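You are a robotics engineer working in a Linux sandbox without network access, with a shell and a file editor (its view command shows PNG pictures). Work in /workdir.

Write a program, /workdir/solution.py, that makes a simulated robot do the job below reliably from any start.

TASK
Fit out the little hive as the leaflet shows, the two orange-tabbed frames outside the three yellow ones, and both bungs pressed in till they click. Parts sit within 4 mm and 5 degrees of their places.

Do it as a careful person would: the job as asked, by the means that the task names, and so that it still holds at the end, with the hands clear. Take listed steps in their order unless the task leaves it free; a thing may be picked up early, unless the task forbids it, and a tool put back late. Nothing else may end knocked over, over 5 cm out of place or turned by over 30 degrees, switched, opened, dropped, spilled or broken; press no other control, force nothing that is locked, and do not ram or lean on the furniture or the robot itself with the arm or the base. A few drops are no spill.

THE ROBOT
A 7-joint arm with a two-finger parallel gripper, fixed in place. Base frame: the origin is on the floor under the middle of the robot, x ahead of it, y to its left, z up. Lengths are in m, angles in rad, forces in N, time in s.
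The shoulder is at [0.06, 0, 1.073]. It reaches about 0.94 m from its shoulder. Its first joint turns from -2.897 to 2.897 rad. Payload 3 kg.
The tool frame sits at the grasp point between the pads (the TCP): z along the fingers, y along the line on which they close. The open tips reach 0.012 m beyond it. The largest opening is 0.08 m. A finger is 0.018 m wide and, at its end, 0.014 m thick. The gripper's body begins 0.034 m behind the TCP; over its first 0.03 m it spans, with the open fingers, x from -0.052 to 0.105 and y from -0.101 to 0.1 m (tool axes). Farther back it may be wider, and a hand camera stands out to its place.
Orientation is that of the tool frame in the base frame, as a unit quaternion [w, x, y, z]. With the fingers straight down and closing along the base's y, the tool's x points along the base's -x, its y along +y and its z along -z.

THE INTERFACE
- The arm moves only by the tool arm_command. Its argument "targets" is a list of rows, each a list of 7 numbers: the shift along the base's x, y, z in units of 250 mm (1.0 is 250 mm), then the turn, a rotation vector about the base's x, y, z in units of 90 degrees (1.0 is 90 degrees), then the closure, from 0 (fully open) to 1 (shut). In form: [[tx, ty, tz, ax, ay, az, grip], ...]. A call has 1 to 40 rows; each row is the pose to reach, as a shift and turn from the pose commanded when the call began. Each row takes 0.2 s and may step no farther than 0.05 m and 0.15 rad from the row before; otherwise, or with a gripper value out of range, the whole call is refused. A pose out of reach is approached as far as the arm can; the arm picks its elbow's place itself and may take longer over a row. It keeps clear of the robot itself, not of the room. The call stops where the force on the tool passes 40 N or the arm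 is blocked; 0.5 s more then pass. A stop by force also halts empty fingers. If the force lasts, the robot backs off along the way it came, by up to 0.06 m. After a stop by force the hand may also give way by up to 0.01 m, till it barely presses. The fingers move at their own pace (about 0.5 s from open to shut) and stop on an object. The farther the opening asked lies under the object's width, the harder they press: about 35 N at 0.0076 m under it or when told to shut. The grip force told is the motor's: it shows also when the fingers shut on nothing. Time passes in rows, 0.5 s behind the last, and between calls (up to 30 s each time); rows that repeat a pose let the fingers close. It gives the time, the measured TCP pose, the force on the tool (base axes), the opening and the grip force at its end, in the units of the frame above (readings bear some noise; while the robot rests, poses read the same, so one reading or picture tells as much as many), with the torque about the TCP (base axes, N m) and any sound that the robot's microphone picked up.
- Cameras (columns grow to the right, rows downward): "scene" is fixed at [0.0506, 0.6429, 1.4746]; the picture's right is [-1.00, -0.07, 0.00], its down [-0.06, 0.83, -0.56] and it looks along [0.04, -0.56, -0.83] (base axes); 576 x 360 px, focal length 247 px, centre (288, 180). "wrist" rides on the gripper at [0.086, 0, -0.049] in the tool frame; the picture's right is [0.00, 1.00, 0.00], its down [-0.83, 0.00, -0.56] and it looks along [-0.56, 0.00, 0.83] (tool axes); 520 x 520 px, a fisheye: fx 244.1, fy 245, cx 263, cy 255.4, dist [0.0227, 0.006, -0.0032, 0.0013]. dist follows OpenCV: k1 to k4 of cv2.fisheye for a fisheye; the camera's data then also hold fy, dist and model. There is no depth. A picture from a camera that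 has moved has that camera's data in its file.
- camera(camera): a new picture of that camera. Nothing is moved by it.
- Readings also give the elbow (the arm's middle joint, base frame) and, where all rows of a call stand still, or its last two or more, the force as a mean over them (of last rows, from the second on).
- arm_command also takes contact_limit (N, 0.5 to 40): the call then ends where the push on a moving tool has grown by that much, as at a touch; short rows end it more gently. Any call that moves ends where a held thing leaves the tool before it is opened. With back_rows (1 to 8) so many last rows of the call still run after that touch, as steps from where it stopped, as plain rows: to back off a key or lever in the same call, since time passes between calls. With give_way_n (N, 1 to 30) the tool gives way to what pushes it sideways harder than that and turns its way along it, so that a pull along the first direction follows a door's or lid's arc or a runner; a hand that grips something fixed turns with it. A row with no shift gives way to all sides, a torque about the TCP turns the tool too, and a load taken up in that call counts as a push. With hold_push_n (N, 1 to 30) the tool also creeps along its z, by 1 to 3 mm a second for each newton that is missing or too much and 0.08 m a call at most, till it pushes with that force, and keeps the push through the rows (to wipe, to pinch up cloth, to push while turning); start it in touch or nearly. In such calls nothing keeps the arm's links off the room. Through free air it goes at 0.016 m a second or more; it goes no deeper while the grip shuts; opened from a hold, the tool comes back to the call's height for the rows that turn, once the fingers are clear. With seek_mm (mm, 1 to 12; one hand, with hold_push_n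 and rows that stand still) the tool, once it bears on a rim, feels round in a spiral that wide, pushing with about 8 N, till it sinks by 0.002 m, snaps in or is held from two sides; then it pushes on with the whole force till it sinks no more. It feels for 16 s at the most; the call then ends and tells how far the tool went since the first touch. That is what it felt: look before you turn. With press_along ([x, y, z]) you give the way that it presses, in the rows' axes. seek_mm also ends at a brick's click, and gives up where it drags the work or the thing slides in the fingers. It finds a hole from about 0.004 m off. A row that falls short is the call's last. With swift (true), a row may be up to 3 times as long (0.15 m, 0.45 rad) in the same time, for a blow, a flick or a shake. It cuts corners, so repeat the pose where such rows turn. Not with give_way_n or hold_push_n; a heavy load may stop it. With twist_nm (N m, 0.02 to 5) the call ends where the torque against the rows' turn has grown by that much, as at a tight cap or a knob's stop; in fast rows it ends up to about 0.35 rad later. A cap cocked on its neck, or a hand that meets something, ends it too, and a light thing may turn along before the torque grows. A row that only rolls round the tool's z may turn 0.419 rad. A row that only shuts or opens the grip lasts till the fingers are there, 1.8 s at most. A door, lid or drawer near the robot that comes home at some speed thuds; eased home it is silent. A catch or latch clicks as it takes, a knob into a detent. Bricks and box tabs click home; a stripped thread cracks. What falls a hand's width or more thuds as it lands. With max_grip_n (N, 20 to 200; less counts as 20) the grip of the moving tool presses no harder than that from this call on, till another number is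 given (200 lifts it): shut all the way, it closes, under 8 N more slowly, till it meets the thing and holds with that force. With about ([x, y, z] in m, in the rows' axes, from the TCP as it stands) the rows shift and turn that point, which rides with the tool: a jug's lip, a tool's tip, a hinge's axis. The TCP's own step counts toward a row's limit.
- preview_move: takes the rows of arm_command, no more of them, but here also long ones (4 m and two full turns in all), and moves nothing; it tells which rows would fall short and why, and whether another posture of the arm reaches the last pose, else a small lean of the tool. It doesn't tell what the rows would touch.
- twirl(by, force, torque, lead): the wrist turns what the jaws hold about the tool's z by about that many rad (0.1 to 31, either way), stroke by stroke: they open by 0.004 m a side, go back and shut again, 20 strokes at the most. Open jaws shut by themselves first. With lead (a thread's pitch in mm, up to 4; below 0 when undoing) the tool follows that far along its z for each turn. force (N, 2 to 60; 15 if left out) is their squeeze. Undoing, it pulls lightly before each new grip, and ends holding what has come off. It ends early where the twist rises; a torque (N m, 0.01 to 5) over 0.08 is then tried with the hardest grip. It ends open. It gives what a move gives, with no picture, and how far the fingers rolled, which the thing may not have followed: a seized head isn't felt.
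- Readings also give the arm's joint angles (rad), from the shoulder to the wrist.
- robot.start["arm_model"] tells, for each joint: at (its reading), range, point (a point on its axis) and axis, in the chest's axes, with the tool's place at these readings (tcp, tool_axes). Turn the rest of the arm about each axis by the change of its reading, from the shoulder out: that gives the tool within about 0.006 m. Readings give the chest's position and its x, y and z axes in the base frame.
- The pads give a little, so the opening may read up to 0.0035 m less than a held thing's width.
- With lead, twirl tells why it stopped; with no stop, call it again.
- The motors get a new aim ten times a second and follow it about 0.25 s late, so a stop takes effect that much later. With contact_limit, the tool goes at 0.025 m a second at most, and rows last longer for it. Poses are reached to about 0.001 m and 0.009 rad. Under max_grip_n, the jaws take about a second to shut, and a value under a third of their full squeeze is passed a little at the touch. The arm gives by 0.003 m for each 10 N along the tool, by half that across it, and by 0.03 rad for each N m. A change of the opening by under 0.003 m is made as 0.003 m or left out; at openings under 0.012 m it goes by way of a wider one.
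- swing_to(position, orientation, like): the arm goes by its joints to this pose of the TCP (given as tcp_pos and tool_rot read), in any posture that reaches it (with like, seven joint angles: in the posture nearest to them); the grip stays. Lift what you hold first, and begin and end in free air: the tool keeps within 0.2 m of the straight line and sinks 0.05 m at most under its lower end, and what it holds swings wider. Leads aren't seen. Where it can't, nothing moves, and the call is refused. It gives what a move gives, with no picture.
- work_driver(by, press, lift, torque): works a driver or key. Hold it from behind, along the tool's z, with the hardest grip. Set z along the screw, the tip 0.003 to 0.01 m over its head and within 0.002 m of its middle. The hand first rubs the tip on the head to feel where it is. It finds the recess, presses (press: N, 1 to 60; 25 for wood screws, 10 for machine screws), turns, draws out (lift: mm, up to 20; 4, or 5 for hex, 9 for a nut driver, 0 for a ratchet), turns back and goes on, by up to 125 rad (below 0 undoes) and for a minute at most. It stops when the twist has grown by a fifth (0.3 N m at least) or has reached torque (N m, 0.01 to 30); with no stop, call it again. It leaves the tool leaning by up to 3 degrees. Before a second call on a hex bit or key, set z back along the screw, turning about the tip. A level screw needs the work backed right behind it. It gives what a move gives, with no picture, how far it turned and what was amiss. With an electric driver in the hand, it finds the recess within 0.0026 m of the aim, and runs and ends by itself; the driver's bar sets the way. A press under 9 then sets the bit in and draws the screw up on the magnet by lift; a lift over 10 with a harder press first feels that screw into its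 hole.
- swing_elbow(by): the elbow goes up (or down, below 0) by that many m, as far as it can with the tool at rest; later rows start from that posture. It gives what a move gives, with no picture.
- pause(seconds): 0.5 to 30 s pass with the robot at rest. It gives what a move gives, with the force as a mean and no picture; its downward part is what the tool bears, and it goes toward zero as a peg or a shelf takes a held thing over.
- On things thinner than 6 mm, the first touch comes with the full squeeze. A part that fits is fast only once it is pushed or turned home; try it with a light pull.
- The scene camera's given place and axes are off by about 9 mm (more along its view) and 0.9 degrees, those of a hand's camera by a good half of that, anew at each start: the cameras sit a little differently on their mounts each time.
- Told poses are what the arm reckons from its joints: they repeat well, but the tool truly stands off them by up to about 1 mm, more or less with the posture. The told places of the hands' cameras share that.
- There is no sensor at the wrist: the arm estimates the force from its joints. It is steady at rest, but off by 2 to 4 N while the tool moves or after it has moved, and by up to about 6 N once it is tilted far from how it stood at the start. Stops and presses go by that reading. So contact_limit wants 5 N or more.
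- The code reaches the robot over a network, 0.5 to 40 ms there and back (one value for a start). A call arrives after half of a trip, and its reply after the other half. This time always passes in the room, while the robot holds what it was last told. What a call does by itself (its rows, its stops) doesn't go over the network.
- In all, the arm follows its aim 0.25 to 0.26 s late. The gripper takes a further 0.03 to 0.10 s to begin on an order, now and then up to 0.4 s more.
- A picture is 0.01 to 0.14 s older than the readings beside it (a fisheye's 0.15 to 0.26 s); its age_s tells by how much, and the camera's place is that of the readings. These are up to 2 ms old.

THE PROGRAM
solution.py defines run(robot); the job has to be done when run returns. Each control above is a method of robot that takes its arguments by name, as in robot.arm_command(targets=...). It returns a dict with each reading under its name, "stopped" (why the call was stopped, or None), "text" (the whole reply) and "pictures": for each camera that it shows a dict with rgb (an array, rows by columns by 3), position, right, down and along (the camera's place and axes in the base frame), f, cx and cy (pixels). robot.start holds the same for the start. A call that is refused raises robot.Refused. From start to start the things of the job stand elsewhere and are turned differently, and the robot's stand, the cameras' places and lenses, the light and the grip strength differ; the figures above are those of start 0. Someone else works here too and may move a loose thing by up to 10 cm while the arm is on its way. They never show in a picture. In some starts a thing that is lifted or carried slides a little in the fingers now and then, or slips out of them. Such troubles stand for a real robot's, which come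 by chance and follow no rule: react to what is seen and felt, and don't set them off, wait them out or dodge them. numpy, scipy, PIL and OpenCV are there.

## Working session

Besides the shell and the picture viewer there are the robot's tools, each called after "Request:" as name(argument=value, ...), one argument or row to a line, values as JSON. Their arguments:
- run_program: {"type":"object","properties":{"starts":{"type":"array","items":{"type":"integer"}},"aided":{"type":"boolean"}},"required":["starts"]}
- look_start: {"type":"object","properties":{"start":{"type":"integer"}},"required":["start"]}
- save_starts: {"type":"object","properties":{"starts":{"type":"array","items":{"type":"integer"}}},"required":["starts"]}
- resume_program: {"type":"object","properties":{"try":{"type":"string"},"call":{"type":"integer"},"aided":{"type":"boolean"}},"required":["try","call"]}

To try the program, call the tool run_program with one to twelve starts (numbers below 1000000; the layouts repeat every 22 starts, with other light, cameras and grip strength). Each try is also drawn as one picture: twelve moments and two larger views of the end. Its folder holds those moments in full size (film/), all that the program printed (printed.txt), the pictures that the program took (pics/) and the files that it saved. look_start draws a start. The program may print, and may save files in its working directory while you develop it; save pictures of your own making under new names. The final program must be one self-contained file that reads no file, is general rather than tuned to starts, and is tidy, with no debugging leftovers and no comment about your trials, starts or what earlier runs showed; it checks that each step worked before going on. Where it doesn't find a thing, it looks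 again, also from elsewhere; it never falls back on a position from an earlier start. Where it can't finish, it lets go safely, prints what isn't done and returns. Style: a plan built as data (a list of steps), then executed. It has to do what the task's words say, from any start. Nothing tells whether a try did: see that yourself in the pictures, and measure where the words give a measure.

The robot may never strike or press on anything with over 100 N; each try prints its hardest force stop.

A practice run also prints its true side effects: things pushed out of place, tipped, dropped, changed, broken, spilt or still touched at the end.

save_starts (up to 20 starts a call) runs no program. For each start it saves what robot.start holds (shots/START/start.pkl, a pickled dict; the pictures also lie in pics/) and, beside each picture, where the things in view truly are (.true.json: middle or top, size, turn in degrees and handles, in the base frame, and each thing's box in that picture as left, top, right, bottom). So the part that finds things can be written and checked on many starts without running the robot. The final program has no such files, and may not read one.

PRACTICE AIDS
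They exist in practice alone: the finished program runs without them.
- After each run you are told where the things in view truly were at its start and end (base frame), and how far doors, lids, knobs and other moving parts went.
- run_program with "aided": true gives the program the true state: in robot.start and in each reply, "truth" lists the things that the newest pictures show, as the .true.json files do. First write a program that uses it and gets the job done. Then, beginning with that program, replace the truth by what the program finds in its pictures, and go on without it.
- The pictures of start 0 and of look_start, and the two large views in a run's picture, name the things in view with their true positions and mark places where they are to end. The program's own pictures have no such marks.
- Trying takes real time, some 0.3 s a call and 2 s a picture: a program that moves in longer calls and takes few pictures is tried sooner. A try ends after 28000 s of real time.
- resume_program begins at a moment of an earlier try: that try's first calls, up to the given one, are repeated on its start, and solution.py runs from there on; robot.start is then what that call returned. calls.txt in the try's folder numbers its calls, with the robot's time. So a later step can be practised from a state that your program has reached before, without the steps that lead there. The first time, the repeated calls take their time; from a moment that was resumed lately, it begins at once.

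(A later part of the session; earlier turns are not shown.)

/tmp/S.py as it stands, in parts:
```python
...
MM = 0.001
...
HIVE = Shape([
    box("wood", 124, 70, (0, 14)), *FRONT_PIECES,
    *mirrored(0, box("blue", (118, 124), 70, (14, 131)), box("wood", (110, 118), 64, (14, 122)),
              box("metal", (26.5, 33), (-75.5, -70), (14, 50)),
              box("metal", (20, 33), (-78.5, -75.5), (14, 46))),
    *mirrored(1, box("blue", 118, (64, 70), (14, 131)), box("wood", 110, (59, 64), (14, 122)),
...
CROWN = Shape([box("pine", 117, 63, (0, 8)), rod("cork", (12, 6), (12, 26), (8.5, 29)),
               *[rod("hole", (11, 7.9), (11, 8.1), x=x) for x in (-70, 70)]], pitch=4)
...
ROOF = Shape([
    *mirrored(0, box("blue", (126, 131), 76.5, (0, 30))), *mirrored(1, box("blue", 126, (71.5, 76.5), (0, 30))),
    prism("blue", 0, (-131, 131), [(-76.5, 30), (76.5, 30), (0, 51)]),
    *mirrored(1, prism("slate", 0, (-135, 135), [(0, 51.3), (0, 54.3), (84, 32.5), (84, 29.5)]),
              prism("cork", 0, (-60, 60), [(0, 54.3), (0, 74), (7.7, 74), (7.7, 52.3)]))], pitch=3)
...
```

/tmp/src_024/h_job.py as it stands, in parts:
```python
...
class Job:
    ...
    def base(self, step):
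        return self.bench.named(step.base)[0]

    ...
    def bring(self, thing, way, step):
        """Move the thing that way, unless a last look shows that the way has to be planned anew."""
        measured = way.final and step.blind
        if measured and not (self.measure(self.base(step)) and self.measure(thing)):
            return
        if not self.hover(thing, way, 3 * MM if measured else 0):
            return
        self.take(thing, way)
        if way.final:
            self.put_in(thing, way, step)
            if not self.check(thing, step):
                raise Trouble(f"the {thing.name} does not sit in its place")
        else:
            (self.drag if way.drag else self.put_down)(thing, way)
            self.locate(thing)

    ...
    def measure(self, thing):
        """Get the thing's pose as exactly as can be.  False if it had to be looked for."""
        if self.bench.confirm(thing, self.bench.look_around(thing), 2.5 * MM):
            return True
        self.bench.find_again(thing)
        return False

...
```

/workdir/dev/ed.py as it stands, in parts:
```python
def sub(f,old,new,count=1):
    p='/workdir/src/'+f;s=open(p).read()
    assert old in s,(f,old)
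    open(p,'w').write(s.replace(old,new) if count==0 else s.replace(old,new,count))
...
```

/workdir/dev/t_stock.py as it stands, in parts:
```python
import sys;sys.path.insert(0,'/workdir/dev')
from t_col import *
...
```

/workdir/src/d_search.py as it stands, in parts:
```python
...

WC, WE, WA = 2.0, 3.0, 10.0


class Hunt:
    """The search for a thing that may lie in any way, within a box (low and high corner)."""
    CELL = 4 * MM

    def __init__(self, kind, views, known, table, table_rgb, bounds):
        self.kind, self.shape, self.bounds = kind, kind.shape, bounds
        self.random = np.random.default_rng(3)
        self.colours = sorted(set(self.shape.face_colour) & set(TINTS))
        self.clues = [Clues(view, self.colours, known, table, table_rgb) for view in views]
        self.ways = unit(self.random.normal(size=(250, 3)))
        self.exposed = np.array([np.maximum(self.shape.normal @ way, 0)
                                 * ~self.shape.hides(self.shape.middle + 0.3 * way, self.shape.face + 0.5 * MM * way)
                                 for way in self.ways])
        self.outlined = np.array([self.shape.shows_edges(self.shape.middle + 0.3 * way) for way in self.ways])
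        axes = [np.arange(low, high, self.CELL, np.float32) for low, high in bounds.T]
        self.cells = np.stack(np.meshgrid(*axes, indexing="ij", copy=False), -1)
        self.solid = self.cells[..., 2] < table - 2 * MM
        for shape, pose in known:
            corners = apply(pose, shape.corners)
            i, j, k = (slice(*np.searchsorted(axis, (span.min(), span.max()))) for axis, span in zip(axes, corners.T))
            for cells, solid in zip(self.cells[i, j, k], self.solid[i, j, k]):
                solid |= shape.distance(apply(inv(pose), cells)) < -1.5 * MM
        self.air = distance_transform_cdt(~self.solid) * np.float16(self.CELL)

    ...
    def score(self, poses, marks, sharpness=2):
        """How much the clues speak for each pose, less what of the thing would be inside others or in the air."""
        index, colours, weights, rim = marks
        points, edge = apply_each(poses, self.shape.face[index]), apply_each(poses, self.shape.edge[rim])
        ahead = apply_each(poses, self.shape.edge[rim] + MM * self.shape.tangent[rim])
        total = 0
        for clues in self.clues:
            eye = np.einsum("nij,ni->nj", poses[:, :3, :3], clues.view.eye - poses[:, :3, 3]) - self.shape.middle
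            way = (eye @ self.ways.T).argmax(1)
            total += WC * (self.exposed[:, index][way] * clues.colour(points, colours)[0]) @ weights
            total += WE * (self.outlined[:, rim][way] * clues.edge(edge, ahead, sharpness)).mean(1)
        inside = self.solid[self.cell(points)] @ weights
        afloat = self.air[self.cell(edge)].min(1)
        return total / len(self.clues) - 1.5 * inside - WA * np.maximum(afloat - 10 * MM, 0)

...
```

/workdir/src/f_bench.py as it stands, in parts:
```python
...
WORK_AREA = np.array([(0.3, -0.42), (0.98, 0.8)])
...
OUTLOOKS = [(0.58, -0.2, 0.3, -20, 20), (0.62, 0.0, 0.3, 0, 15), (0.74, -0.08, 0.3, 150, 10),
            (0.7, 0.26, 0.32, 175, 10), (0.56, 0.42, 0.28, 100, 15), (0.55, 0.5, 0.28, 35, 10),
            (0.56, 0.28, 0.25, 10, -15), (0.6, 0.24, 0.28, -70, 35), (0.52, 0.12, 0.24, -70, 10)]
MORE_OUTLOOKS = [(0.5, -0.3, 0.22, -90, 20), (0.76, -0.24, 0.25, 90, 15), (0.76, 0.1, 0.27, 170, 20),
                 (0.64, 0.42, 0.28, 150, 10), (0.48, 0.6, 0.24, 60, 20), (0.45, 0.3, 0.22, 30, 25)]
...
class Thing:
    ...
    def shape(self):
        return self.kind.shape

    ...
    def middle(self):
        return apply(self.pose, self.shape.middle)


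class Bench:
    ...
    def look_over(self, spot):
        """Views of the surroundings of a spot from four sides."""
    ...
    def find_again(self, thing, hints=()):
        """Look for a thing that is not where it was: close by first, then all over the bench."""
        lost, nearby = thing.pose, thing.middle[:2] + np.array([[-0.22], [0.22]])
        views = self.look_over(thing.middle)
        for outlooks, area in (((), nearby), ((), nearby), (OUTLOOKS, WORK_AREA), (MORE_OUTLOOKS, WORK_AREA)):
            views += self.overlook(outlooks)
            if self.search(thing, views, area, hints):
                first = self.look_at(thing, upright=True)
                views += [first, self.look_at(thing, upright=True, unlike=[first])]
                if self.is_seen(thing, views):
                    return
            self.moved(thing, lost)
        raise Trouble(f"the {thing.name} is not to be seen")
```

```bash
cd /workdir; cat src/e_arm.py src/g_planner.py
```

```text
# ---------------------------------------------------------------- the arm

DOWN = turn(y=np.pi)


class Trouble(Exception):
    """Something did not go as meant; the message says what."""


def raised(pose, by):
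    return shift(z=by) @ pose


def lean_and_yaw(tool):
    """The tool's orientation as a turn about the vertical, followed by a lean (a rotation vector)."""
    axis = np.cross((0, 0, -1), tool[:3, 2])
    lean = unit(axis) * np.arctan2(np.linalg.norm(axis), -tool[2, 2])
    return lean, heading(turn(*-lean) @ tool @ DOWN)


class Reach:
    """The arm's geometry: tells which poses of the tool it reaches with room to spare."""

    def __init__(self, start):
        model, chest = start["arm_model"], np.array(start["chest position"])
        self.zero = np.array(model["at"])
        self.points, self.axes = np.array(model["point"]) + chest, unit(np.array(model["axis"]))
        self.tcp = np.array(model["tcp"]) + chest
        self.turned = Rotation.from_matrix(np.array(model["tool_axes"]).T).as_matrix()
        self.low, self.high = (np.array(model["range"]) + (0.12, -0.12)).T
        self.low[3] = 0.68
        self.shoulder = self.points[0]

    def radius(self, points):
        return np.linalg.norm((points - self.shoulder)[..., :2], axis=-1)

    def azimuth(self, points):
        return np.arctan2(points[..., 1] - self.shoulder[1], points[..., 0] - self.shoulder[0])

    def _forward(self, joints):
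        turned, moved = np.eye(3)[None], np.zeros((1, 3))
        points, axes = np.zeros((2, len(joints), 7, 3))
        for i, (point, axis, angle) in enumerate(zip(self.points, self.axes, (joints - self.zero).T)):
            points[:, i], axes[:, i] = turned @ point + moved, turned @ axis
            turned = turned @ Rotation.from_rotvec(angle[:, None] * axis).as_matrix()
            moved = points[:, i] - turned @ point
        return turned @ self.tcp + moved, turned @ self.turned, points, axes

    def wrists(self, joints):
        return self._forward(joints)[2][:, 5]

    def solve(self, tools):
        """Joint angles for each pose, with the elbow up, and whether they reach it."""
        tools = np.array(tools).reshape(-1, 4, 4)
        joints = np.tile([0, 0.5, 0, 1.7, 0, 0.9, 0], (len(tools), 1))
        joints[:, 0] = self.azimuth(tools[:, :3, 3] - 0.2 * tools[:, :3, 2])
        joints[:, 6] = joints[:, 0] - [lean_and_yaw(tool)[1] for tool in tools]
        for step in range(24):
            tcp, turned, points, axes = self._forward(joints)
            twist = Rotation.from_matrix(tools[:, :3, :3] @ turned.transpose(0, 2, 1)).as_rotvec()
            miss = np.c_[tools[:, :3, 3] - tcp, 0.3 * twist]
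            jacobian = np.concatenate([np.cross(axes, tcp[:, None] - points), 0.3 * axes], 2)
            square = jacobian.transpose(0, 2, 1) @ jacobian + 2e-4 * np.eye(6)
            change = (jacobian @ np.linalg.solve(square, miss[..., None]))[..., 0]
            joints += change / np.maximum(1, np.abs(change).max(1, keepdims=True) / 0.4)
            joints[:, 2] *= 0.8 if step < 14 else 1
            joints[:, :6] = np.clip(joints[:, :6], self.low[:6], self.high[:6])
        middle = (self.low[6] + self.high[6]) / 2
        joints[:, 6] = middle + wrap(joints[:, 6] - middle)
        return joints, (np.abs(miss).max(1) < 0.7 * MM) & (np.abs(joints[:, 6] - middle) < self.high[6] - middle)


class Arm:
    """Moves the tool through poses of the base frame."""

    def __init__(self, robot):
        self.robot, self.reach = robot, Reach(robot.start)
        self.asked, self.clicked = 0.08, False
        self._note(robot.start)

    def _note(self, reply):
        self.reply = reply
        w, *xyz = reply["tool_rot"]
        self.tool = shift(*reply["tcp_pos"])
        self.tool[:3, :3] = Rotation.from_quat([*xyz, w]).as_matrix()
        self.opening, self.joints = reply["gripper_width"], np.array(reply["joint angles"])
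        self.clicked |= any(line.startswith("heard") and ("snap" in line or "click" in line)
                            for line in reply.get("text", "").splitlines())

    def run(self, poses, **options):
        """Go through the poses, one each row.  False if something stopped the arm."""
        for first in range(0, len(poses), 40):
            start = poses[first - 1] if first else self.tool
            rows = [[*((pose - start)[:3, 3] / 0.25), *(rotvec(pose @ inv(start)) / (np.pi / 2)), 1 - self.asked / 0.08]
                    for pose in poses[first:first + 40]]
            try:
                self._note(self.robot.arm_command(targets=np.round(rows, 5).tolist(), **options))
            except self.robot.Refused as refusal:
                raise Trouble(f"a move was refused: {refusal}") from refusal
            if self.reply["stopped"] or "heard" in self.reply["text"]: log("   stop:", self.reply["stopped"], [l for l in self.reply["text"].splitlines() if "heard" in l], self.reply["force"], self.reply["wrist_torque"]) #DEV
            if self.reply["stopped"]:
                return False
        return True

    def line(self, start, goal, step, spin=None):
        """Poses on the way to the goal, eased at both ends."""
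        (lean_a, yaw_a), (lean_b, yaw_b) = lean_and_yaw(start), lean_and_yaw(goal)
        spin = wrap(yaw_b - yaw_a) if spin is None else spin + wrap(yaw_b - yaw_a - spin)
        way = (goal - start)[:3, 3]
        angle = abs(spin) + np.linalg.norm(lean_b - lean_a)
        count = int(1.25 * max(np.linalg.norm(way) / step, angle / min(0.14, 4.5 * step))) + 1
        speeds = np.clip(np.minimum(np.arange(count) + 1, count - np.arange(count)) / (0.2 * count + 1), 0, 1)
        return [shift(*(start[:3, 3] + t * way)) @ turn(*(lean_a + t * (lean_b - lean_a))) @ turn(z=yaw_a + t * spin) @ DOWN
                for t in np.cumsum(speeds) / speeds.sum()]

    def spin_to(self, goal):
        """How far the tool turns about the vertical on its way to the goal, given the wrist's range."""
        swing = self.reach.azimuth(goal[:3, 3]) - self.reach.azimuth(self.tool[:3, 3])
        return swing - (self.reach.solve([goal])[0][0, 6] - self.joints[6])

    def move(self, goal, step=0.03, rest=0):
        return self.run(self.line(self.tool, goal, step) + [goal] * rest)

    def travel(self, goal, level, load, step):
        """Up, across and down to the goal.  On the way across, the load (points of the tool's frame) is above the level."""
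        spin = self.spin_to(goal)
        hang = max(-(load @ pose[2, :3]).min() for pose in [self.tool, *self.line(self.tool, goal, 0.1, spin)])
        up, over = (raised(pose, max(0, level + hang - pose[2, 3])) for pose in (self.tool, goal))
        return self.run(self.line(self.tool, up, step) + self.line(up, over, step, spin)
                        + self.line(over, goal, step) + [goal] * 2)

    def swing(self, goal):
        """Go by the joints, into the posture that Reach plans with, if the robot will."""
        *xyz, w = Rotation.from_matrix(goal[:3, :3]).as_quat().tolist()
        try:
            self._note(self.robot.swing_to(position=goal[:3, 3].tolist(), orientation=[w, *xyz],
                                           like=self.reach.solve([goal])[0][0].tolist()))
        except self.robot.Refused as refusal:
            print(f"No swing: {refusal}")

    def settle(self, goal):
        """Go to a pose close by, exactly."""
        for _ in range(2):
            distance, angle = apart(self.tool, goal)
            if distance < 0.3 * MM and angle < 0.2 * DEG:
                break
            if not self.move(goal, 0.01, rest=1):
                return False
        return True

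    def feel(self, goal, limit=7.0, step=4 * MM):
        """Go straight to the goal, but stop at a touch.  Returns the distance left."""
        start, way = self.tool, (goal - self.tool)[:3, 3]
        count = int(np.linalg.norm(way) / step) + 1
        twist = rotvec(goal @ inv(start))
        self.run([shift(*(start[:3, 3] + t * way)) @ turn(*(t * twist)) @ shift(*-start[:3, 3]) @ start
                  for t in np.arange(1, count + 1) / count], contact_limit=limit)
        return max(0.0, (goal - self.tool)[:3, 3] @ unit(way))

    def lower(self, goal, gently):
        """Feel down to a goal below, the last stretch slowly.  Returns the height left."""
        above = raised(goal, gently)
        if self.tool[2, 3] < above[2, 3] + 5 * MM or self.feel(above, 8.0, 4.5 * MM) < 2 * MM:
            self.feel(goal, 7.0, 2 * MM)
        return self.tool[2, 3] - goal[2, 3]

    def press(self):
        """Push straight down till it clicks."""
        for force in (27.0, 33.0):
            if not self.clicked:
                short = self.feel(raised(self.tool, -24 * MM), force, 1.5 * MM)
                if not self.reply["stopped"]:
                    self.run([raised(self.tool, short)])

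    def set_opening(self, opening):
        self.asked = min(opening, 0.08)
        self.run([self.tool] * 4)


# ---------------------------------------------------------------- choosing grips and spots

STEEPEST = 62 * DEG
WRIST_RADIUS = 85 * MM
RISES = np.array([0, 7, 16, 30, 50, 80, 120]) * MM
MARGINS = np.array([8, 5, 3, 1.8, 1]) * MM


@dataclass
class Way:
    """How a thing gets to a goal: the grip, the opening to take it with, and its pose when it is let go.

    rest: its pose after that, if it isn't put in its seat.  drag: it stays on the table.
    """
    grip: Grip
    opening: float
    goal: np.ndarray
    cost: float
    rest: np.ndarray = None
    drag: bool = False

    @property
    def final(self):
        return self.rest is None


def lean_of(tool):
    return np.arccos(np.clip(-tool[2, 2], -1, 1))


def between(a, b, share):
    return shift(*(a[:3, 3] + share * (b - a)[:3, 3])) @ turn(*(share * rotvec(b @ inv(a)))) @ shift(*-a[:3, 3]) @ a


class Planner:
    """Works out, on the models alone, what the hand can do."""

    def __init__(self, bench):
        self.bench, self.reach = bench, bench.arm.reach
        self.failures = []

    def possible(self, pose, grips):
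        """The grips on a thing in that pose that come from above and keep the hand off the table."""
        rows = pose[2] @ np.array([grip.pose for grip in grips]).reshape(-1, 4, 4)
        ups = np.c_[rows[:, 0], -np.abs(rows[:, 1]), rows[:, 2]]
        fingers = (ups @ FINGER.corners.T).min(1) + ups[:, 1] * [grip.width / 2 + 3 * MM for grip in grips]
        lowest = rows[:, 3] + np.minimum(fingers, (rows[:, :3] @ PALM.corners.T).min(1))
        return list(itertools.compress(grips, (ups[:, 2] < -np.cos(STEEPEST)) & (lowest > self.bench.table + 0.8 * MM)))

    def reachable(self, thing, pairs):
        """For each (pose, grip), whether the arm gets there, and straight up from there till all is clear."""
        level = self.bench.level(thing)
        tools = [raised(pose @ grip.pose, rise) for pose, grip in pairs
                 for rise in (0, max(level - apply(pose, thing.shape.corners)[:, 2].min(), 50 * MM))]
        if not tools:
            return []
        joints, reached = self.reach.solve(tools)
        wrists = self.reach.wrists(joints)
        for shape, pose in self.bench.others(thing):
            reached &= shape.distance(apply(inv(pose), wrists)) > WRIST_RADIUS
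        return (reached & (wrists[:, 2] > self.bench.table + WRIST_RADIUS)).reshape(-1, 2).all(1)

    def opening(self, thing, pose, grip, margins=MARGINS):
        """The widest opening with which the hand gets straight down to the grip; None too if it has failed twice there."""
        path = [raised(pose @ grip.pose, rise) for rise in RISES]
        if sum(np.less(apart(path[0], failure), (8 * MM, 12 * DEG)).all() for failure in self.failures) > 1:
            return None
        own = [(thing.shape, pose)]
        if any(self.bench.room([(PALM, tool)], thing) < 2 * MM or clearance([(PALM, tool)], own) < MM for tool in path):
            return None
        for margin in margins:
            opening = min(grip.width + 2 * margin, 0.08)
            fingers = [finger for tool in path for finger in hand_parts(tool, opening)[1:]]
            if self.bench.room(fingers, thing) > margin / 3 - 0.9 * MM and clearance(fingers, own) > -0.1 * MM:
                return opening
        return None

    def best(self, thing, start, goals, grips, spare=0.25, most_spin=7.0):
        """The best way from the start to one of the goals, each given as (pose, cost); None if there is none."""
        grips = self.possible(start, grips)
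        grips = list(itertools.compress(grips, self.reachable(thing, [(start, grip) for grip in grips])))
        options = sorted(((grip.cost + cost + lean_of(start @ grip.pose) ** 2 + 3 * lean_of(goal @ grip.pose) ** 2, goal, grip)
                          for goal, cost in goals for grip in self.possible(goal, grips)), key=lambda option: option[0])
        best, openings = None, {}
        for first in range(0, len(options), 60):
            batch = options[first:first + 60]
            for cost, goal, grip in itertools.compress(batch, self.reachable(thing, [option[1:] for option in batch])):
                if best and best.cost < cost + spare:
                    return best
                if grip not in openings:
                    openings[grip] = self.opening(thing, start, grip)
                if openings[grip] and self.opening(thing, goal, grip, MARGINS[-1:]):
                    spin = np.ptp(self.reach.solve([start @ grip.pose, goal @ grip.pose])[0][:, 6])
                    cramped = max(0.0, 8 * MM - self.bench.room([(PALM, start @ grip.pose)], thing))
                    cost += 0.03 * spin + 0.04 * (2 * MARGINS[0] + grip.width - openings[grip] + 2 * cramped) / MM
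                    if spin < most_spin and (not best or cost < best.cost):
                        best = Way(grip, openings[grip], goal, cost)
        return best

    def usable(self, thing, poses, grips, most=None):
        """The grips with which the hand can hold the thing in one of these poses."""
        pairs = [(pose, grip) for pose in poses for grip in self.possible(pose, grips)]
        found = []
        for pose, grip in itertools.compress(pairs, self.reachable(thing, pairs)):
            if grip not in found and self.opening(thing, pose, grip, MARGINS[-1:]):
                found.append(grip)
                if len(found) == most:
                    break
        return found

    def seats(self, step, base):
        """The poses in which the step's part may be let go, each with a cost."""
        return [(raised(base @ step.seat @ turn(x=step.slant) @ twin, fall), fall / 0.02)
                for twin in KINDS[step.part].twins for fall in np.arange(step.fall, -MM, -2.5 * MM)]

    def upright(self, step, grips):
        """The grips with which the step's part can be put in without the hand leaning too far."""
        return [grip for grip in grips if grip.square and lean_of(step.seat @ grip.pose) < step.lean]

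    def next_move(self, thing, step):
        """The way to the thing's seat, or else to a spot from which it can be taken anew.

        Only if the usual grips won't do, any grip is tried, with all that the step allows at need.
        """
        return (self.first_move(thing, step, thing.kind.grips, 1)
                or self.first_move(thing, replace(step, **step.at_need), thing.kind.all_grips, 3))

    def first_move(self, thing, step, grips, most):
        """The first move of a plan that sets the thing down as seldom as it can, and `most` times at the most."""
        seats = self.seats(step, self.bench.named(step.base)[0].pose)
        way = self.best(thing, thing.pose, seats, self.upright(step, grips))
        if way:
            return way
        now = self.usable(thing, [thing.pose], grips)
        then = self.usable(thing, [seat for seat, _ in seats], self.upright(step, grips), 250)
        for _ in range(most if now else 0):
            landings = [(raised(rest, self.bench.table), raised(tilted, self.bench.table), cost)
                        for rest, tilted, cost in thing.kind.landings]
            landings = [landing for landing in landings if self.possible(landing[0], then)]
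            way = self.halfway(thing, landings, now, then)
            if way:
                return way
            then = list({grip: None for _, tilted, _ in landings for grip in self.possible(tilted, grips)
                         if grip.square and grip not in now})
        return None

    def halfway(self, thing, landings, now, then):
        """The way to a free spot where the thing is put with one of the first grips and taken with one of the second."""
        options = []
        for rest, tilted, cost in landings:
            put, take = (self.likeliest(pose, self.possible(pose, grips)) for pose, grips in ((tilted, now), (rest, then)))
            if put:
                hardship = sum(grip.cost + lean_of(pose @ grip.pose) ** 2 for pose, grip in ((tilted, put[0]), (rest, take[0])))
                options.append((cost + hardship, cost, rest, tilted, put, take))
        for _, extra, rest, tilted, put, take in sorted(options, key=lambda option: option[0])[:5]:
            ways = []
            for cost, spot in self.spots(thing, rest, 2500 if thing.big else 400):
                free = [grip for grip in take if self.bench.room([(PALM, spot @ grip.pose)], thing) > 8 * MM]
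                onward = free and self.best(thing, spot, [(spot, 0)], free)
                way = onward and self.to_spot(thing, spot @ inv(rest) @ tilted, put)
                if way:
                    ways.append(replace(way, rest=spot, cost=way.cost + extra + cost + onward.cost))
                    if len(ways) == 8:
                        break
            if ways:
                return min(ways, key=lambda way: way.cost)
        return None

    def likeliest(self, pose, grips):
        return sorted(grips, key=lambda grip: grip.cost + lean_of(pose @ grip.pose) ** 2)[:16]

    def to_spot(self, thing, spot, grips):
        """The way to a spot on the table.  Big things that stand on it are dragged, if nothing is in their path."""
        if thing.big and abs(thing.pose[2] - spot[2]).max() < 6 * MM:
            path = [between(thing.pose, spot, share) for share in np.linspace(0, 1, 9)]
            whole = self.bench.whole(thing)
            least = min(self.bench.room([(thing.shape, thing.pose)], *whole) - MM, 4 * MM)
            if self.bench.room([(thing.shape, pose) for pose in path], *whole) > least:
                planner = self.supposing({part: raised(part.pose, -1) for part in whole if part is not thing})
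                way = planner.best(thing, thing.pose, [(spot, 0)], grips, most_spin=2.8)
                if way and all(self.bench.room([(PALM, pose @ way.grip.pose)], *whole) > 2 * MM for pose in path):
                    return replace(way, rest=spot, drag=True)
            return None
        return self.best(thing, thing.pose, [(spot, 0)], [grip for grip in grips if grip.square])

    def spots(self, thing, rest, most=2500):
        """Poses in this rest with room around them, each with a cost: the freest and nearest first."""
        bench, big = self.bench, thing.big
        others = bench.others(*bench.whole(thing))
        grid = np.stack(np.meshgrid(*[np.arange(low, high, 0.02) for low, high in WORK_AREA.T], [0.0]), -1).reshape(-1, 3)
        grid = grid[self.reach.radius(grid) > 0.42]
        taken = cKDTree(np.vstack([apply(pose, shape.face)[::3, :2] for shape, pose in others]))
        free, way = taken.query(grid[:, :2])[0], np.linalg.norm((grid - thing.middle)[:, :2], axis=1)
        far = np.maximum(self.reach.radius(grid) - 0.7, 0)
        costs = 5 * way + 3 * far if big else way + 3 * far - 6 * np.minimum(free, 0.15)
        yaws = np.array([0, 15, -15, 30, -30, 50, -50, 70, -70, 90, -90] if big else range(-180, 180, 30)) * DEG
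        order = [(cost + abs(yaw) * (0.6 if big else 0.03), k, yaw)
                 for k, cost in enumerate(costs) if free[k] > 0.045 and (way[k] < 0.25 or not big) for yaw in yaws]
        for cost, k, yaw in sorted(order):
            spot = shift(*grid[k]) @ turn(z=heading(thing.pose) + yaw) @ rest
            if bench.on_ground(thing.shape, spot, 10 * MM) and clearance([(thing.shape, spot)], others) > 10 * MM:
                yield cost, spot
                most -= 1
                if not most:
                    return

    def way_out(self, thing, hand):
        """The shift that gets the thing, and the hand that holds it, free of its neighbours: None if straight up will do."""
        def ease(way):
            parts = [(shape, shift(*(way * far)) @ pose) for shape, pose in [(thing.shape, thing.pose), *hand] for far in RISES[1:]]
            return min(self.bench.room(parts, thing), 0) + 4 * MM * way[2]
        axes = [axis * np.sign(axis[2]) for axis in thing.pose[:3, :3].T if 0.5 < abs(axis[2]) < 0.99]
        best = max(axes, key=ease, default=None)
        return shift(*(best * 70 * MM)) if axes and ease(best) > ease(np.array([0, 0, 1.0])) else None

    def supposing(self, poses):
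        """A planner for the bench with some things at other poses."""
        bench = copy.copy(self.bench)
        bench.things = [Thing(thing.name, poses[thing]) if thing in poses else thing for thing in bench.things]
        return Planner(bench)

    def hinders(self, hive, step, todo):
        """Whether the hive, at that pose, has the step's seat out of reach or is in the way of taking its part."""
        bench = self.bench
        poses = {thing: hive @ inv(bench.hive.pose) @ thing.pose for thing in bench.whole(bench.hive)}
        for earlier in todo[:todo.index(step) + 1]:
            thing = next((thing for thing in bench.named(earlier.part) if thing not in poses), None)
            base = next((poses[base] for base in bench.named(earlier.base) if base in poses), None)
            if thing is None or base is None:
                return False
            if earlier is not step:
                poses[thing] = base @ earlier.seat
        planner, grips = self.supposing(poses), thing.kind.grips
        sources = [thing.pose] + [raised(rest, bench.table) for rest in thing.kind.stowed or thing.kind.rests[:2]]
        brought = [grip for pose in sources for grip in self.possible(pose, self.upright(step, grips))]
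        if not planner.usable(thing, [seat for seat, _ in self.seats(step, base)], list(dict.fromkeys(brought)), 1):
            return True
        without = self.supposing({key: raised(pose, -1) for key, pose in poses.items()})
        return not planner.usable(thing, [thing.pose], grips, 1) and bool(without.usable(thing, [thing.pose], grips, 1))

    def hive_move(self, urgent, todo):
        """If the hive hinders an urgent step, the least move that cures it: best for all steps still to do."""
        hive = self.bench.hive
        hindered = [step for step in urgent if self.hinders(hive.pose, step, todo)]
        if not hindered:
            return None
        ways = []
        for _, spot in self.spots(hive, raised(hive.kind.rests[0], self.bench.table)):
            way = self.to_spot(hive, spot, hive.kind.grips)
            if way and not any(self.hinders(spot, step, todo) for step in dict.fromkeys(hindered + urgent)):
                ways.append((sum(self.hinders(spot, step, todo) for step in todo), way))
                if ways[-1][0] == 0 or len(ways) == 12:
                    break
        return min(ways, key=lambda pair: pair[0], default=(0, None))[1]
```

```bash
cd /workdir; cat src/c_vision.py; cat dev/x_slip.py dev/x_log.py dev/build.py dev/ed.py dev/sh.sh; ls runs | tail -30; du -sh runs; df -h /workdir /tmp | cat
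```

```text
# ---------------------------------------------------------------- pictures

class View:
    """A picture of the hand camera, with the state of the hand when it was taken."""

    def __init__(self, picture, tool, opening, mount):
        self.rgb = np.asarray(picture["rgb"], np.uint8)
        self.image = cv2.GaussianBlur(self.rgb.astype(np.float32), (0, 0), 0.6)
        self.focal = np.array([picture["f"], picture["fy"]])
        self.centre = np.array([picture["cx"], picture["cy"]])
        self.bend = np.r_[picture["dist"][::-1], 1.0]
        self.told = shift(*picture["position"])
        axes = np.array([picture["right"], picture["down"], picture["along"]]).T
        self.told[:3, :3] = Rotation.from_matrix(axes).as_matrix()
        self.tool, self.opening = tool, opening
        self.load = []
        self.likeness = {}
        self.set_mount(mount)

    def imagined(self, tool):
        """What this view would be with the tool, and all that it holds, at another pose."""
        view, change = copy.copy(self), tool @ inv(self.tool)
        view.tool, view.pose, view.eye = tool, change @ self.pose, apply(change, self.eye)
        view.load = [(shape, change @ pose) for shape, pose in self.load]
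        return view

    def set_mount(self, mount):
        self.pose = self.told @ shift(*mount[3:]) @ turn(*mount[:3])
        self.eye = self.pose[:3, 3]

    def pixels(self, points):
        local = (points - self.eye) @ self.pose[:3, :3]
        off = np.hypot(local[..., 0], local[..., 1]) + 1e-12
        angle = np.arctan2(off, local[..., 2])
        return local[..., :2] * (angle * np.polyval(self.bend, angle ** 2) / off)[..., None] * self.focal + self.centre

    def rays(self, pixels):
        flat = (pixels - self.centre) / self.focal
        angle = bent = np.linalg.norm(flat, axis=-1, keepdims=True)
        for _ in range(6):
            angle = bent / np.polyval(self.bend, angle ** 2)
        return np.concatenate([unit(flat) * np.sin(angle), np.cos(angle)], -1) @ self.pose[:3, :3].T

    def on_level(self, pixels, height):
        rays = self.rays(pixels)
        return self.eye + rays * ((height - self.eye[2]) / np.minimum(rays[..., 2:], -1e-6))

    def shows(self, points, others=()):
        """Which points are in the picture and hidden neither by the hand, nor its load, nor the other things."""
        pixels = self.pixels(points)
        size = np.array(self.rgb.shape[1::-1])
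        seen = (np.abs(pixels - size / 2) < size / 2 - 6).all(1)
        seen &= np.linalg.norm((pixels - self.centre) / self.focal, axis=1) < 1.1
        _, *fingers = hand_parts(self.tool, self.opening)
        screens = [(*near, 1.5 * MM) for near in fingers + self.load] + [(*other, 0.5 * MM) for other in others]
        for shape, pose, grow in screens:
            back = inv(pose)
            seen[seen] = ~shape.hides(apply(back, self.eye), apply(back, points[seen]), grow)
        local, eye = apply(inv(self.tool), points), apply(inv(self.tool), self.eye)
        behind = local[:, 2] - eye[2] < (local[:, 0] - eye[0]) * (-32 * MM - eye[2]) / (20 * MM - eye[0])
        return seen & ~behind

    def sample(self, pixels, image=None):
        pixels = pixels.astype(np.float32)
        return cv2.remap(self.image if image is None else image, pixels[..., 0], pixels[..., 1],
                         cv2.INTER_LINEAR, borderMode=cv2.BORDER_REPLICATE)


def visible_edges(shape, pose, view, others=()):
    """Indices of the shape's edge points that should show as edges in the view."""
    index = np.flatnonzero(shape.shows_edges(apply(inv(pose), view.eye)))
    return index[view.shows(apply(pose, shape.edge[index]), others)]


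class Edges:
    """What a view shows across each visible edge point of a thing, up to `reach` pixels to either side."""
    STEP = 0.5

    def __init__(self, shape, pose, view, others, reach):
        self.index = visible_edges(shape, pose, view, others)
        self.view, self.reach = view, reach
        self.points = apply(pose, shape.edge[self.index])
        pixels = view.pixels(self.points)
        slope = np.stack([view.pixels(self.points + 0.1 * MM * e) - pixels for e in np.eye(3)], -1) / (0.1 * MM)
        along = unit(np.einsum("nij,nj->ni", slope, shape.tangent[self.index] @ pose[:3, :3].T))
        across = along[:, ::-1] * (1, -1)
        self.rate = np.einsum("ni,nij->nj", across, slope)
        self.offsets = np.arange(-reach, reach + 0.1, self.STEP)
        self.strength = self.peak = self.place = np.zeros((len(pixels), len(self.offsets)))
        if not len(pixels):
            return
        wider = np.arange(-reach - 1.5, reach + 1.6, self.STEP)
        line = pixels[:, None] + wider[:, None] * across[:, None]
        colour = sum(view.sample(line + k * along[:, None]) for k in (-1.2, 0, 1.2)) / 3
        step = np.linalg.norm(colour[:, 4:] - colour[:, :-4], axis=2)
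        before, here, after = step[:, :-2], step[:, 1:-1], step[:, 2:]
        faint = 7 + 0.09 * colour[:, 3:-3].mean(2)
        self.strength = here ** 2 / (here ** 2 + faint ** 2)
        self.peak = self.strength * ((here >= before) & (here > after))
        nudge = (after - before) / np.maximum(4 * here - 2 * before - 2 * after, 1e-3)
        self.place = self.offsets + self.STEP * np.clip(nudge, -0.5, 0.5)

    def jacobian(self, frame):
        """Pixels across the edge for each small turn and shift of the thing in this frame."""
        return np.c_[np.cross(self.points - frame[:3, 3], self.rate) @ frame[:3, :3], self.rate @ frame[:3, :3]]

    def match(self, expected, width):
        """For each point, the picture's edge nearest to the expected offset, and a weight for it."""
        weights = self.peak * np.exp(-0.5 * ((self.place - expected[:, None]) / width) ** 2)
        best = np.arange(len(weights)), weights.argmax(1)
        return self.place[best], weights[best]

    def votes(self, expected, width):
        """For each column of expected offsets, how well the picture's edges agree with it."""
        near = np.exp(-0.5 * ((self.offsets[:, None] - self.offsets) / width) ** 2)
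        merit = np.minimum(self.peak ** 2 @ near, np.max(self.peak ** 2, axis=1, keepdims=True))
        merit[:, [0, -1]] = merit.mean(1, keepdims=True)
        bins = np.clip((expected + self.reach) / self.STEP + 0.5, 0, len(self.offsets) - 1).astype(int)
        return np.take_along_axis(merit, bins, 1).sum(0)


def settle(edges, jacobians, start, widths):
    """Robust least squares on matched edges; the unknowns are scaled to a spread of one."""
    answer = np.zeros(len(start))
    for width in widths:
        normal, right = np.eye(len(start)) * 2.0, -2.0 * start
        for seen, jacobian in zip(edges, jacobians):
            offset, weight = seen.match(jacobian @ answer, width)
            normal += jacobian.T * weight @ jacobian
            right += jacobian.T * weight @ offset
        answer = np.linalg.solve(normal, right)
    return answer


def fit(shape, pose, views, frame, spread, others=(), rounds=3):
    """Move the pose till the shape's edges lie on the views' edges.

    `spread` tells how far off it may be, as turns about and shifts along the frame's axes.
    Returns the pose and the share of its visible edges that are there.
    """
    spread = np.asarray(spread, float)
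    scale = np.diag(spread)[:, spread > 0]
    total = np.zeros(scale.shape[1])
    random = np.random.default_rng(1)

    def moved(by):
        step = scale @ by
        return frame @ shift(*step[3:]) @ turn(*step[:3]) @ inv(frame) @ pose

    for search in (1.0, 0.3, 0, 0)[-rounds - 1:]:
        nearest = min(np.linalg.norm(view.eye - apply(pose, shape.middle)) for view in views)
        sway = np.linalg.norm(spread[3:]) + np.linalg.norm(spread[:3]) * shape.radius
        reach = int(np.clip(1.3 * search * sway * 245 / nearest, 4, 30))
        edges = [Edges(shape, moved(total), view, others, reach) for view in views]
        edges = [seen for seen in edges if len(seen.index)]
        if sum(len(seen.index) for seen in edges) < 12:
            return pose, 0.0
        jacobians = [seen.jacobian(frame) @ scale for seen in edges]
        if search:
            best = np.zeros(len(total))
            for size in search * np.array([1, 0.4, 0.15]):
                tries = best + size * np.r_[[0 * best], random.uniform(-1.6, 1.6, (700, len(best)))]
                width = max(0.9, 0.22 * reach * size / search)
                votes = sum(seen.votes(j @ tries.T, width) for seen, j in zip(edges, jacobians))
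                best = tries[np.argmax(votes * np.exp(-0.02 * ((total + tries) ** 2).sum(1)))]
            total = total + best
        else:
            step = settle(edges, jacobians, total, (1.5, 1.2, 1.0, 0.8, 0.8))
            total = total + step
    found = np.concatenate([seen.match(j @ step, 1.0)[1] for seen, j in zip(edges, jacobians)])
    return moved(total), found.mean()


def fit_standing(shape, pose, views, others=(), astray=8 * MM, askew=5 * DEG):
    """The fit of a thing that rests on something level."""
    return fit(shape, pose, views, shift(*apply(pose, shape.middle)), (0, 0, askew, astray, astray, 0), others)


def fit_freely(kind, pose, views, others, size):
    """The fit of a thing that may be tilted in any way.  A round one is given the roll that makes its x level."""
    spread = size * np.array([6 * DEG, 6 * DEG, 6 * DEG * (not kind.round), 4 * MM, 4 * MM, 4 * MM])
    pose, share = fit(kind.shape, pose, views, pose @ shift(*kind.shape.middle), spread, others)
    return pose @ turn(z=-np.arctan2(pose[2, 0], pose[2, 1]) * kind.round), share


def best_views(shape, pose, views, others, count=4):
    """The views that show most of the placed shape."""
    middle = apply(pose, shape.middle)
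    return sorted(views, key=lambda v: -len(visible_edges(shape, pose, v, others)) / np.linalg.norm(v.eye - middle))[:count]


def mount_from_features(views):
    """How the camera sits on the hand, from spots that show in more than one view."""
    sift, matcher = cv2.SIFT_create(1200, contrastThreshold=0.012), cv2.BFMatcher()
    spots = []
    for view in views:
        keys, codes = sift.detectAndCompute(cv2.cvtColor(view.rgb, cv2.COLOR_RGB2GRAY), None)
        rays = view.rays(np.array([key.pt for key in keys]) - 0.25)
        clear = view.shows(view.eye + 0.3 * rays)
        spots.append((rays[clear] @ view.pose[:3, :3], codes[clear]))
    pairs = []
    for i, j in itertools.combinations(range(len(views)), 2):
        if 0.03 < np.linalg.norm(views[i].eye - views[j].eye) < 0.4:
            pairs += [(i, j, *spots[i][0][a.queryIdx], *spots[j][0][a.trainIdx])
                      for a, b in matcher.knnMatch(spots[i][1], spots[j][1], k=2) if a.distance < 0.7 * b.distance]
    pairs = np.array(pairs).reshape(-1, 8)
    told = np.array([view.told for view in views])

    def misfit(mount, some):
        poses = told @ shift(*mount[3:]) @ turn(*mount[:3])
        one, two = poses[some[:, 0].astype(int)], poses[some[:, 1].astype(int)]
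        a = np.einsum("nij,nj->ni", one[:, :3, :3], some[:, 2:5])
        b = np.einsum("nij,nj->ni", two[:, :3, :3], some[:, 5:8])
        base = unit(one[:, :3, 3] - two[:, :3, 3])
        across = np.cross(base, a), np.cross(base, b)
        return 245 * (across[0] * b).sum(1) / np.sqrt((across[0] ** 2 + across[1] ** 2).sum(1))

    mount = np.zeros(6)
    for width in (5, 2, 1, 0.5):
        good = pairs[np.abs(misfit(mount, pairs)) < 4 * width]
        mount = least_squares(lambda m: np.r_[misfit(m, good), m / 0.02], mount,
                              loss="cauchy", f_scale=width, x_scale=0.01).x
    return mount


def mount_from_edges(views, mount, standing):
    """Refine the mount together with the table's height and the poses of things that stand on it.

    `standing` is a list of (shape, pose).  Returns the mount and the new poses.
    """
    poses = [pose for _, pose in standing]
    mount_spread = np.array([0.005] * 3 + [2 * MM] * 3)
    spread = np.array([0, 0, 0.02, 2 * MM, 2 * MM, 2 * MM])
    for widths in ((2.5, 2, 1.5), (1.2, 1, 0.8, 0.8)):
        edges, jacobians = [], []
        for k, (shape, _) in enumerate(standing):
            others = [(standing[n][0], poses[n]) for n in range(len(poses)) if n != k]
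            for view in views:
                seen = Edges(shape, poses[k], view, others, 5)
                own = seen.jacobian(shift(*poses[k][:3, 3])) * spread
                jacobian = np.zeros((len(own), 7 + 3 * len(poses)))
                jacobian[:, :6] = -seen.jacobian(view.pose) * mount_spread
                jacobian[:, [7 + 3 * k, 8 + 3 * k, 9 + 3 * k, 6]] = own[:, 2:]
                edges.append(seen)
                jacobians.append(jacobian)
        step = settle(edges, jacobians, np.zeros(7 + 3 * len(poses)), widths)
        mount = mount + step[:6] * mount_spread
        for view in views:
            view.set_mount(mount)
        for k, pose in enumerate(poses):
            yaw, x, y, z = step[[7 + 3 * k, 8 + 3 * k, 9 + 3 * k, 6]] * spread[2:]
            poses[k] = shift(*(pose[:3, 3] + (x, y, z))) @ turn(z=yaw) @ shift(*-pose[:3, 3]) @ pose
    return mount, poses


import random
DROPS = 3
_carry = Job.carry_over
def _carry2(j, goal):
    b, arm = j.bench, j.arm
    if not hasattr(j, "drops"):
        j.rnd = random.Random(int(abs(b.hive.pose[0, 3]) * 1e7))
        j.drops = set(j.rnd.sample(POOL, DROPS))
    n = PLAN.index(j.todo()[0])
    if n in j.drops and apart(b.held.pose, goal)[0] > .03 and np.linalg.norm(arm.tool[:3, 3] - (j.origin @ j.way.grip.pose)[:3, 3]) < .01:
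        j.drops.remove(n)
        tool = b.above(raised(goal @ inv(b.in_hand), .02))
        got = []; real = arm.run; arm.run = lambda poses, **o: got.append(poses) or True
        arm.travel(tool, b.level(), b.outline(), 0.03); arm.run = real
        poses = got[0]; cut = j.rnd.randint(int(.2 * len(poses)), len(poses) - 1)
        if cut > 30:
            if not arm.run(poses[:cut - 20]): raise Trouble(arm.reply["stopped"])
            poses, cut = poses[cut - 20:], 20
        rows = [[*((p - arm.tool)[:3, 3] / 0.25), *(rotvec(p @ inv(arm.tool)) / (np.pi / 2)), 1 if i < cut else 1 - (j.way.grip.width + .010) / .08] for i, p in enumerate(poses[:min(cut + 2, len(poses))] + [poses[min(cut + 1, len(poses) - 1)]] * 3)]
        arm._note(arm.robot.arm_command(targets=np.round(rows, 5).tolist()))
        arm.move(raised(arm.tool, .03))
        arm.set_opening(0.0)
        log("  FORCED DROP", cut, len(poses), arm.opening / MM)
        raise Trouble("forced drop")
    return _carry(j, goal)
Job.carry_over = _carry2
_do = Job.do
def _do2(j, step):
    try: _do(j, step)
    except Trouble as t:
        print("GAVE UP", step.words, t); log("GAVE UP", t)
        j.let_go()
        j.plan = [s for s in j.plan if s is not step and s.base != step.part]
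        j.bad = getattr(j, "bad", 0) + 1
        if j.bad > 1: raise
Job.do = _do2
POOL = [0, 1, 2, 3, 4, 5, 6, 9, 12]
ATTEMPTS = 8
import json, pickle
_look = Bench.look
def _look2(b):
    cam = b.arm.robot.camera
    got = {}
    class R:
        def camera(s, camera):
            got.update(cam(camera=camera)); return got
    real, b.arm.robot = b.arm.robot, R()
    try: v = _look(b)
    finally: b.arm.robot = real
    tr = got.get("truth") or []
    tr = tr["things"] if isinstance(tr, dict) and "things" in tr else tr
    b.truth = {**getattr(b, "truth", {}), **{n: [t for t in tr if t["name"] == n] for n in {t["name"] for t in tr}}}
    print(json.dumps(dict(t=got.get("time_s"), opening=v.opening, held=b.held and b.held.name, truth=tr, things=[(t.name, t.pose.round(5).tolist(), t.fitted) for t in b.things])), file=open("looks.jsonl", "a"))
    return v
Bench.look = _look2
_TN={'hive':'hive box','orange frame':'full comb frame','yellow frame':'wax sheet frame','grid':'queen excluder grid','feeder':'green feeder','float':'cork float','gate':'entrance gate','crown board':'crown board','bung':'red bung','roof':'hive roof'}
_again = Bench.find_again
def _again2(b, thing, hints=()):
    b.truth = {}
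    first = sum(1 for _ in open("looks.jsonl"))
    try: _again(b, thing, hints)
    finally:
        tt = [t for t in b.truth.get(_TN.get(thing.name), []) if all(np.linalg.norm(x.middle - t["centre"]) > .008 for x in b.named(thing.name) if x is not thing)]
        log("   TRUTH look", first, [(t["centre"], t["tilt"]) for t in tt], "hive frame", apply(inv(b.hive.pose), thing.middle) / MM)
Bench.find_again = _again2
_choose = Job.choose
def _choose2(j, step):
    b = j.bench; j.n = getattr(j, "n", 0) + 1
    if j.taken is not None and not j.taken.fitted:
        pickle.dump(dict(things=[(t.name, t.pose, t.fitted) for t in b.things], mount=b.mount, table=b.table, rgb=b.table_rgb, ground=b.ground, time=j.arm.reply["time_s"], asked=j.arm.asked, reach=j.arm.reach.__dict__, step=j.plan.index(step), taken=b.things.index(j.taken)), open(f"state{100 + j.n}.pkl", "wb"))
        log("  state", 100 + j.n)
    return _choose(j, step)
Job.choose = _choose2
import glob,sys
src=''.join(open(f).read() for f in sorted(glob.glob('/workdir/src/*.py')))
if 'final' in sys.argv: src=''.join(l for l in src.splitlines(True) if not l.rstrip().endswith('#DEV'))
for a in sys.argv[1:]:
    if a.endswith('.py'): src+='\n\n'+open(a).read()
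open('/workdir/solution.py','w').write(src.rstrip()+'\n')
compile(src,'solution.py','exec');print(len(src.splitlines()),'lines')
def sub(f,old,new,count=1):
    p='/workdir/src/'+f;s=open(p).read()
    assert old in s,(f,old)
    open(p,'w').write(s.replace(old,new) if count==0 else s.replace(old,new,count))
def between(f,a,b,new):
    p='/workdir/src/'+f;s=open(p).read()
    i=s.index(a);j=s.index(b,i) if b else len(s)
    open(p,'w').write(s[:i]+new+s[j:])
short () 
{ 
    sed -E 's/stopped in row ([0-9]+): the force on the tool changed.*as the tool got/touch \1/; s/: the held thing left the tool; the commanded pose is now the measured one/ LEFT/' | grep -v -E '^(tcp_pos|tool_rot|force|wrist_t|gripper_w|grip_f|joint|elbow|chest|time_s)' | cut -c1-${1:-150}
}
export OMP_NUM_THREADS=1 OPENBLAS_NUM_THREADS=1
two() { python3 $1 "$2" "${@:4}" > /tmp/a.txt 2>&1 & python3 $1 "$3" "${@:4}" > /tmp/b.txt 2>&1; wait; cat /tmp/a.txt /tmp/b.txt; }
021_start33
021_start34
021_start35
021_start36
021_start37
021_start38
021_start39
021_start40
021_start41
022_start0
022_start1
022_start10
022_start13
022_start2
022_start21
022_start3
022_start4
022_start7
022_start8
023_start1
024_start42
024_start43
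024_start44
024_start45
024_start46
024_start47
024_start48
024_start49
024_start50
024_start51
2.8G	runs
Filesystem      Size  Used Avail Use% Mounted on
/dev/vda        252G  4.6G   77G   6% /
/dev/vda        252G  4.6G   77G   6% /
```

```bash
cd /workdir; cat > /tmp/e1.py <<'EOF'
import sys; sys.path.insert(0,'/workdir/dev')
from ed import *
sub('d_search.py','''WC, WE, WA = 2.0, 3.0, 10.0


''','')
sub('d_search.py','''    CELL = 4 * MM

    def __init__(self, kind, views''','''    CELL = 4 * MM
    # What colours and edges count for a pose, and what overlap and hovering (per m) count against it.
    COLOUR, EDGE, OVERLAP, HOVER = 2.0, 3.0, 1.5, 10.0

    def __init__(self, kind, views''')
sub('d_search.py','* np.float16(self.CELL)','* self.CELL')
sub('d_search.py','total += WC *','total += self.COLOUR *')
sub('d_search.py','total += WE *','total += self.EDGE *')
sub('d_search.py','- 1.5 * inside - WA *','- self.OVERLAP * inside - self.HOVER *')
sub('f_bench.py','''        lost, nearby = thing.pose, thing.middle[:2] + np.array([[-0.22], [0.22]])
        views = self.look_over(thing.middle)
        for outlooks, area in (((), nearby), ((), nearby), (OUTLOOKS, WORK_AREA), (MORE_OUTLOOKS, WORK_AREA)):
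''','''        lost, views = thing.pose, self.look_over(thing.middle)
        close, nearby = (thing.middle[:2] + np.array([[-reach], [reach]]) for reach in (0.15, 0.22))
        for outlooks, area in (((), close), ((), nearby), (OUTLOOKS, WORK_AREA), (MORE_OUTLOOKS, WORK_AREA)):
''')
sub('h_job.py','''        measured = way.final and step.blind
        if measured and not (self.measure(self.base(step)) and self.measure(thing)):
            return
''','''        base, measured = self.base(step), way.final and step.blind
        hidden = thing.shape.radius > base.shape.radius - 5 * MM and thing.middle[2] > base.middle[2] + 50 * MM
        if measured and not ((hidden or self.measure(base)) and self.measure(thing)):
            return
''')
EOF
python3 /tmp/e1.py; cat dev/t_stock.py; cat dev/lib.py | head -60; python3 - <<'EOF'
import sys; sys.path.insert(0,'/workdir/dev')
from lib import *
print(HIVE.radius, ROOF.radius, CROWN.radius, HIVE.middle, ROOF.middle)
EOF
```

```text
import sys;sys.path.insert(0,'/workdir/dev')
from t_col import *
NAMES={'hive':HIVE,'rack':RACK,'roof':ROOF,'crown board':CROWN,'holder':HOLDER,'feeder':FEEDER,'float':FLOAT,'bung':BUNG,'gate':GATE,'orange frame':SH['full comb frame'],'yellow frame':SH['wax sheet frame'],'grid':GRID}
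def report(b,s):
    it=world(s);o=''
    for t in b.things:
        c=[(np.linalg.norm(apply(T,sh.middle)-t.middle),T) for sh,T in it if sh is NAMES[t.name]]
        d,T=min(c,key=lambda p:p[0]);a=min(apart(T@w,t.pose)[1] for w in t.kind.twins)
        o+=f"{t.name[:4]} {d/MM:.1f}/{0 if t.kind.round else a/DEG:.1f} "
    print(' =>',s,f'table {b.table:.4f}',o,'MISSING',b.missing())
if __name__=='__main__':
  if 'q' in sys.argv: S.log=lambda *a:None
  for s in [int(a) for a in sys.argv[1:] if a.isdigit()]:
    V=run_views(f'012_start{s}');b=Bench(None);t0=time.time()
    b.take_stock(V[1:9]);print(time.time()-t0)
    report(b,s)
import sys,glob,json,os,time
import numpy as np,cv2
from PIL import Image
os.chdir('/workdir')
src=''.join(open(f).read() for f in sorted(glob.glob('src/*.py')))
import types
S=types.ModuleType('S'); sys.modules['S']=S; open('/tmp/S.py','w').write(src); exec(compile(src,'/tmp/S.py','exec'),S.__dict__)
globals().update({k:v for k,v in S.__dict__.items() if not k.startswith('__')})
def pic(p):
    c=json.load(open(p+'.json')); c['rgb']=np.array(Image.open(p+'.png').convert('RGB')); return c
_c=pic('start0/pics/000_wrist'); 
def _told(c):
    T=shift(*c['position']); T[:3,:3]=Rotation.from_matrix(np.array([c['right'],c['down'],c['along']]).T).as_matrix(); return T
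def tool_of(r):
    q=r['tool_rot']; T=shift(*r['tcp_pos']); T[:3,:3]=Rotation.from_quat([*q[1:],q[0]]).as_matrix(); return T
def run_views(run,mount=np.zeros(6),opening=0.08):
    import pickle
    d=glob.glob(f'runs/{run}')+glob.glob(f'runs/{run}_*'); d=d[0]; s=int(d.split('start')[1])
    fs=sorted(glob.glob(d+'/pics/*wrist.png'),key=lambda f:int(f.split('/')[-1].split('_')[0])); cs=[pic(f[:-4]) for f in fs]
    st=pickle.load(open(f'shots/{s if os.path.exists(f"shots/{s}") else s%22}/start.pkl','rb'))
    M=inv(_told(st['pictures']['wrist']))@tool_of(st)
    return [View(c,_told(c)@M,opening,mount) for c in cs]
def truth(s):
    th={}
    for c in ('scene','wrist'):
        for t in json.load(open(f'shots/{s}/pics/000_{c}.true.json'))['things']: th[(t['name'],tuple(t['centre']))]=t
    return list(th.values())
def true_pose(t,shape):
    R=turn(z=t['yaw']*DEG)
    if t['tilt'] and 'gate' in t['name']: R=R@turn(x=t['tilt']*DEG)
    return shift(*t['centre'])@R@shift(*-shape.middle)
def overlay(view,items,n=640,pad=1.15,gain=1.4,others=(),dots=True,centre=None,radius=None):
    sh,T=items[0]; c=apply(T,sh.middle if centre is None else np.array(centre)*MM); rad=(sh.radius if radius is None else radius*MM)*pad
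    d=unit(c-view.eye); u=unit(np.cross(d,[0,0,1.]) if abs(d[2])<0.97 else np.cross(d,view.pose[:3,1])); v=np.cross(d,u)
    a=(np.arange(n)+.5)/n*2*rad-rad
    P=c+a[None,:,None]*u+a[:,None,None]*v
    m=view.pixels(P).astype(np.float32); im=cv2.remap(view.rgb,m[...,0],m[...,1],cv2.INTER_CUBIC)
    im=np.clip(255*(im/255.)**(1/gain),0,255).astype(np.uint8)
    L=np.linalg.norm(c-view.eye)
    for sh,T in items:
        if not dots: break
        i=visible_edges(sh,T,view,others); p=apply(T,sh.edge[i])-view.eye; p=p*(L/(p@d))[:,None]
        for x,y in zip((p@u+rad)/2/rad*n-.5,(p@v+rad)/2/rad*n-.5):
            if abs(x)<3000 and abs(y)<3000: cv2.circle(im,(int(x*16),int(y*16)),20,(255,0,0),-1,cv2.LINE_AA,4)
    return im
def save(rows,f='dev/m.png'):
    rs=[]
    for r in rows:
        if not len(r): continue
        h=max(i.shape[0] for i in r); rs.append(np.hstack([np.pad(i,((0,h-i.shape[0]),(0,4),(0,0))) for i in r]))
    w=max(r.shape[1] for r in rs)
    Image.fromarray(np.vstack([np.pad(r,((0,4),(0,w-r.shape[1]),(0,0))) for r in rs])).save(f)
def grid(ims,cols): save([ims[i:i+cols] for i in range(0,len(ims),cols)])

def refine_model(shape,T,V,sym=(0,1),others=(),show=True,free=(2,3,4),widths=(3,2,1.5,1,1),minw=6):
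    """solve for a shift of each axis-aligned plane (mm)"""
    E=[Edges(shape,T,v,others,6) for v in V]; E=[e for e in E if len(e.index)>3]
    keys={}
    def key(p,n):
        a=int(np.abs(n).argmax())
0.16450607891503585 0.15917678850887776 0.13367217361889497 [ 0.     -0.016   0.0655] [0.    0.    0.037]
```

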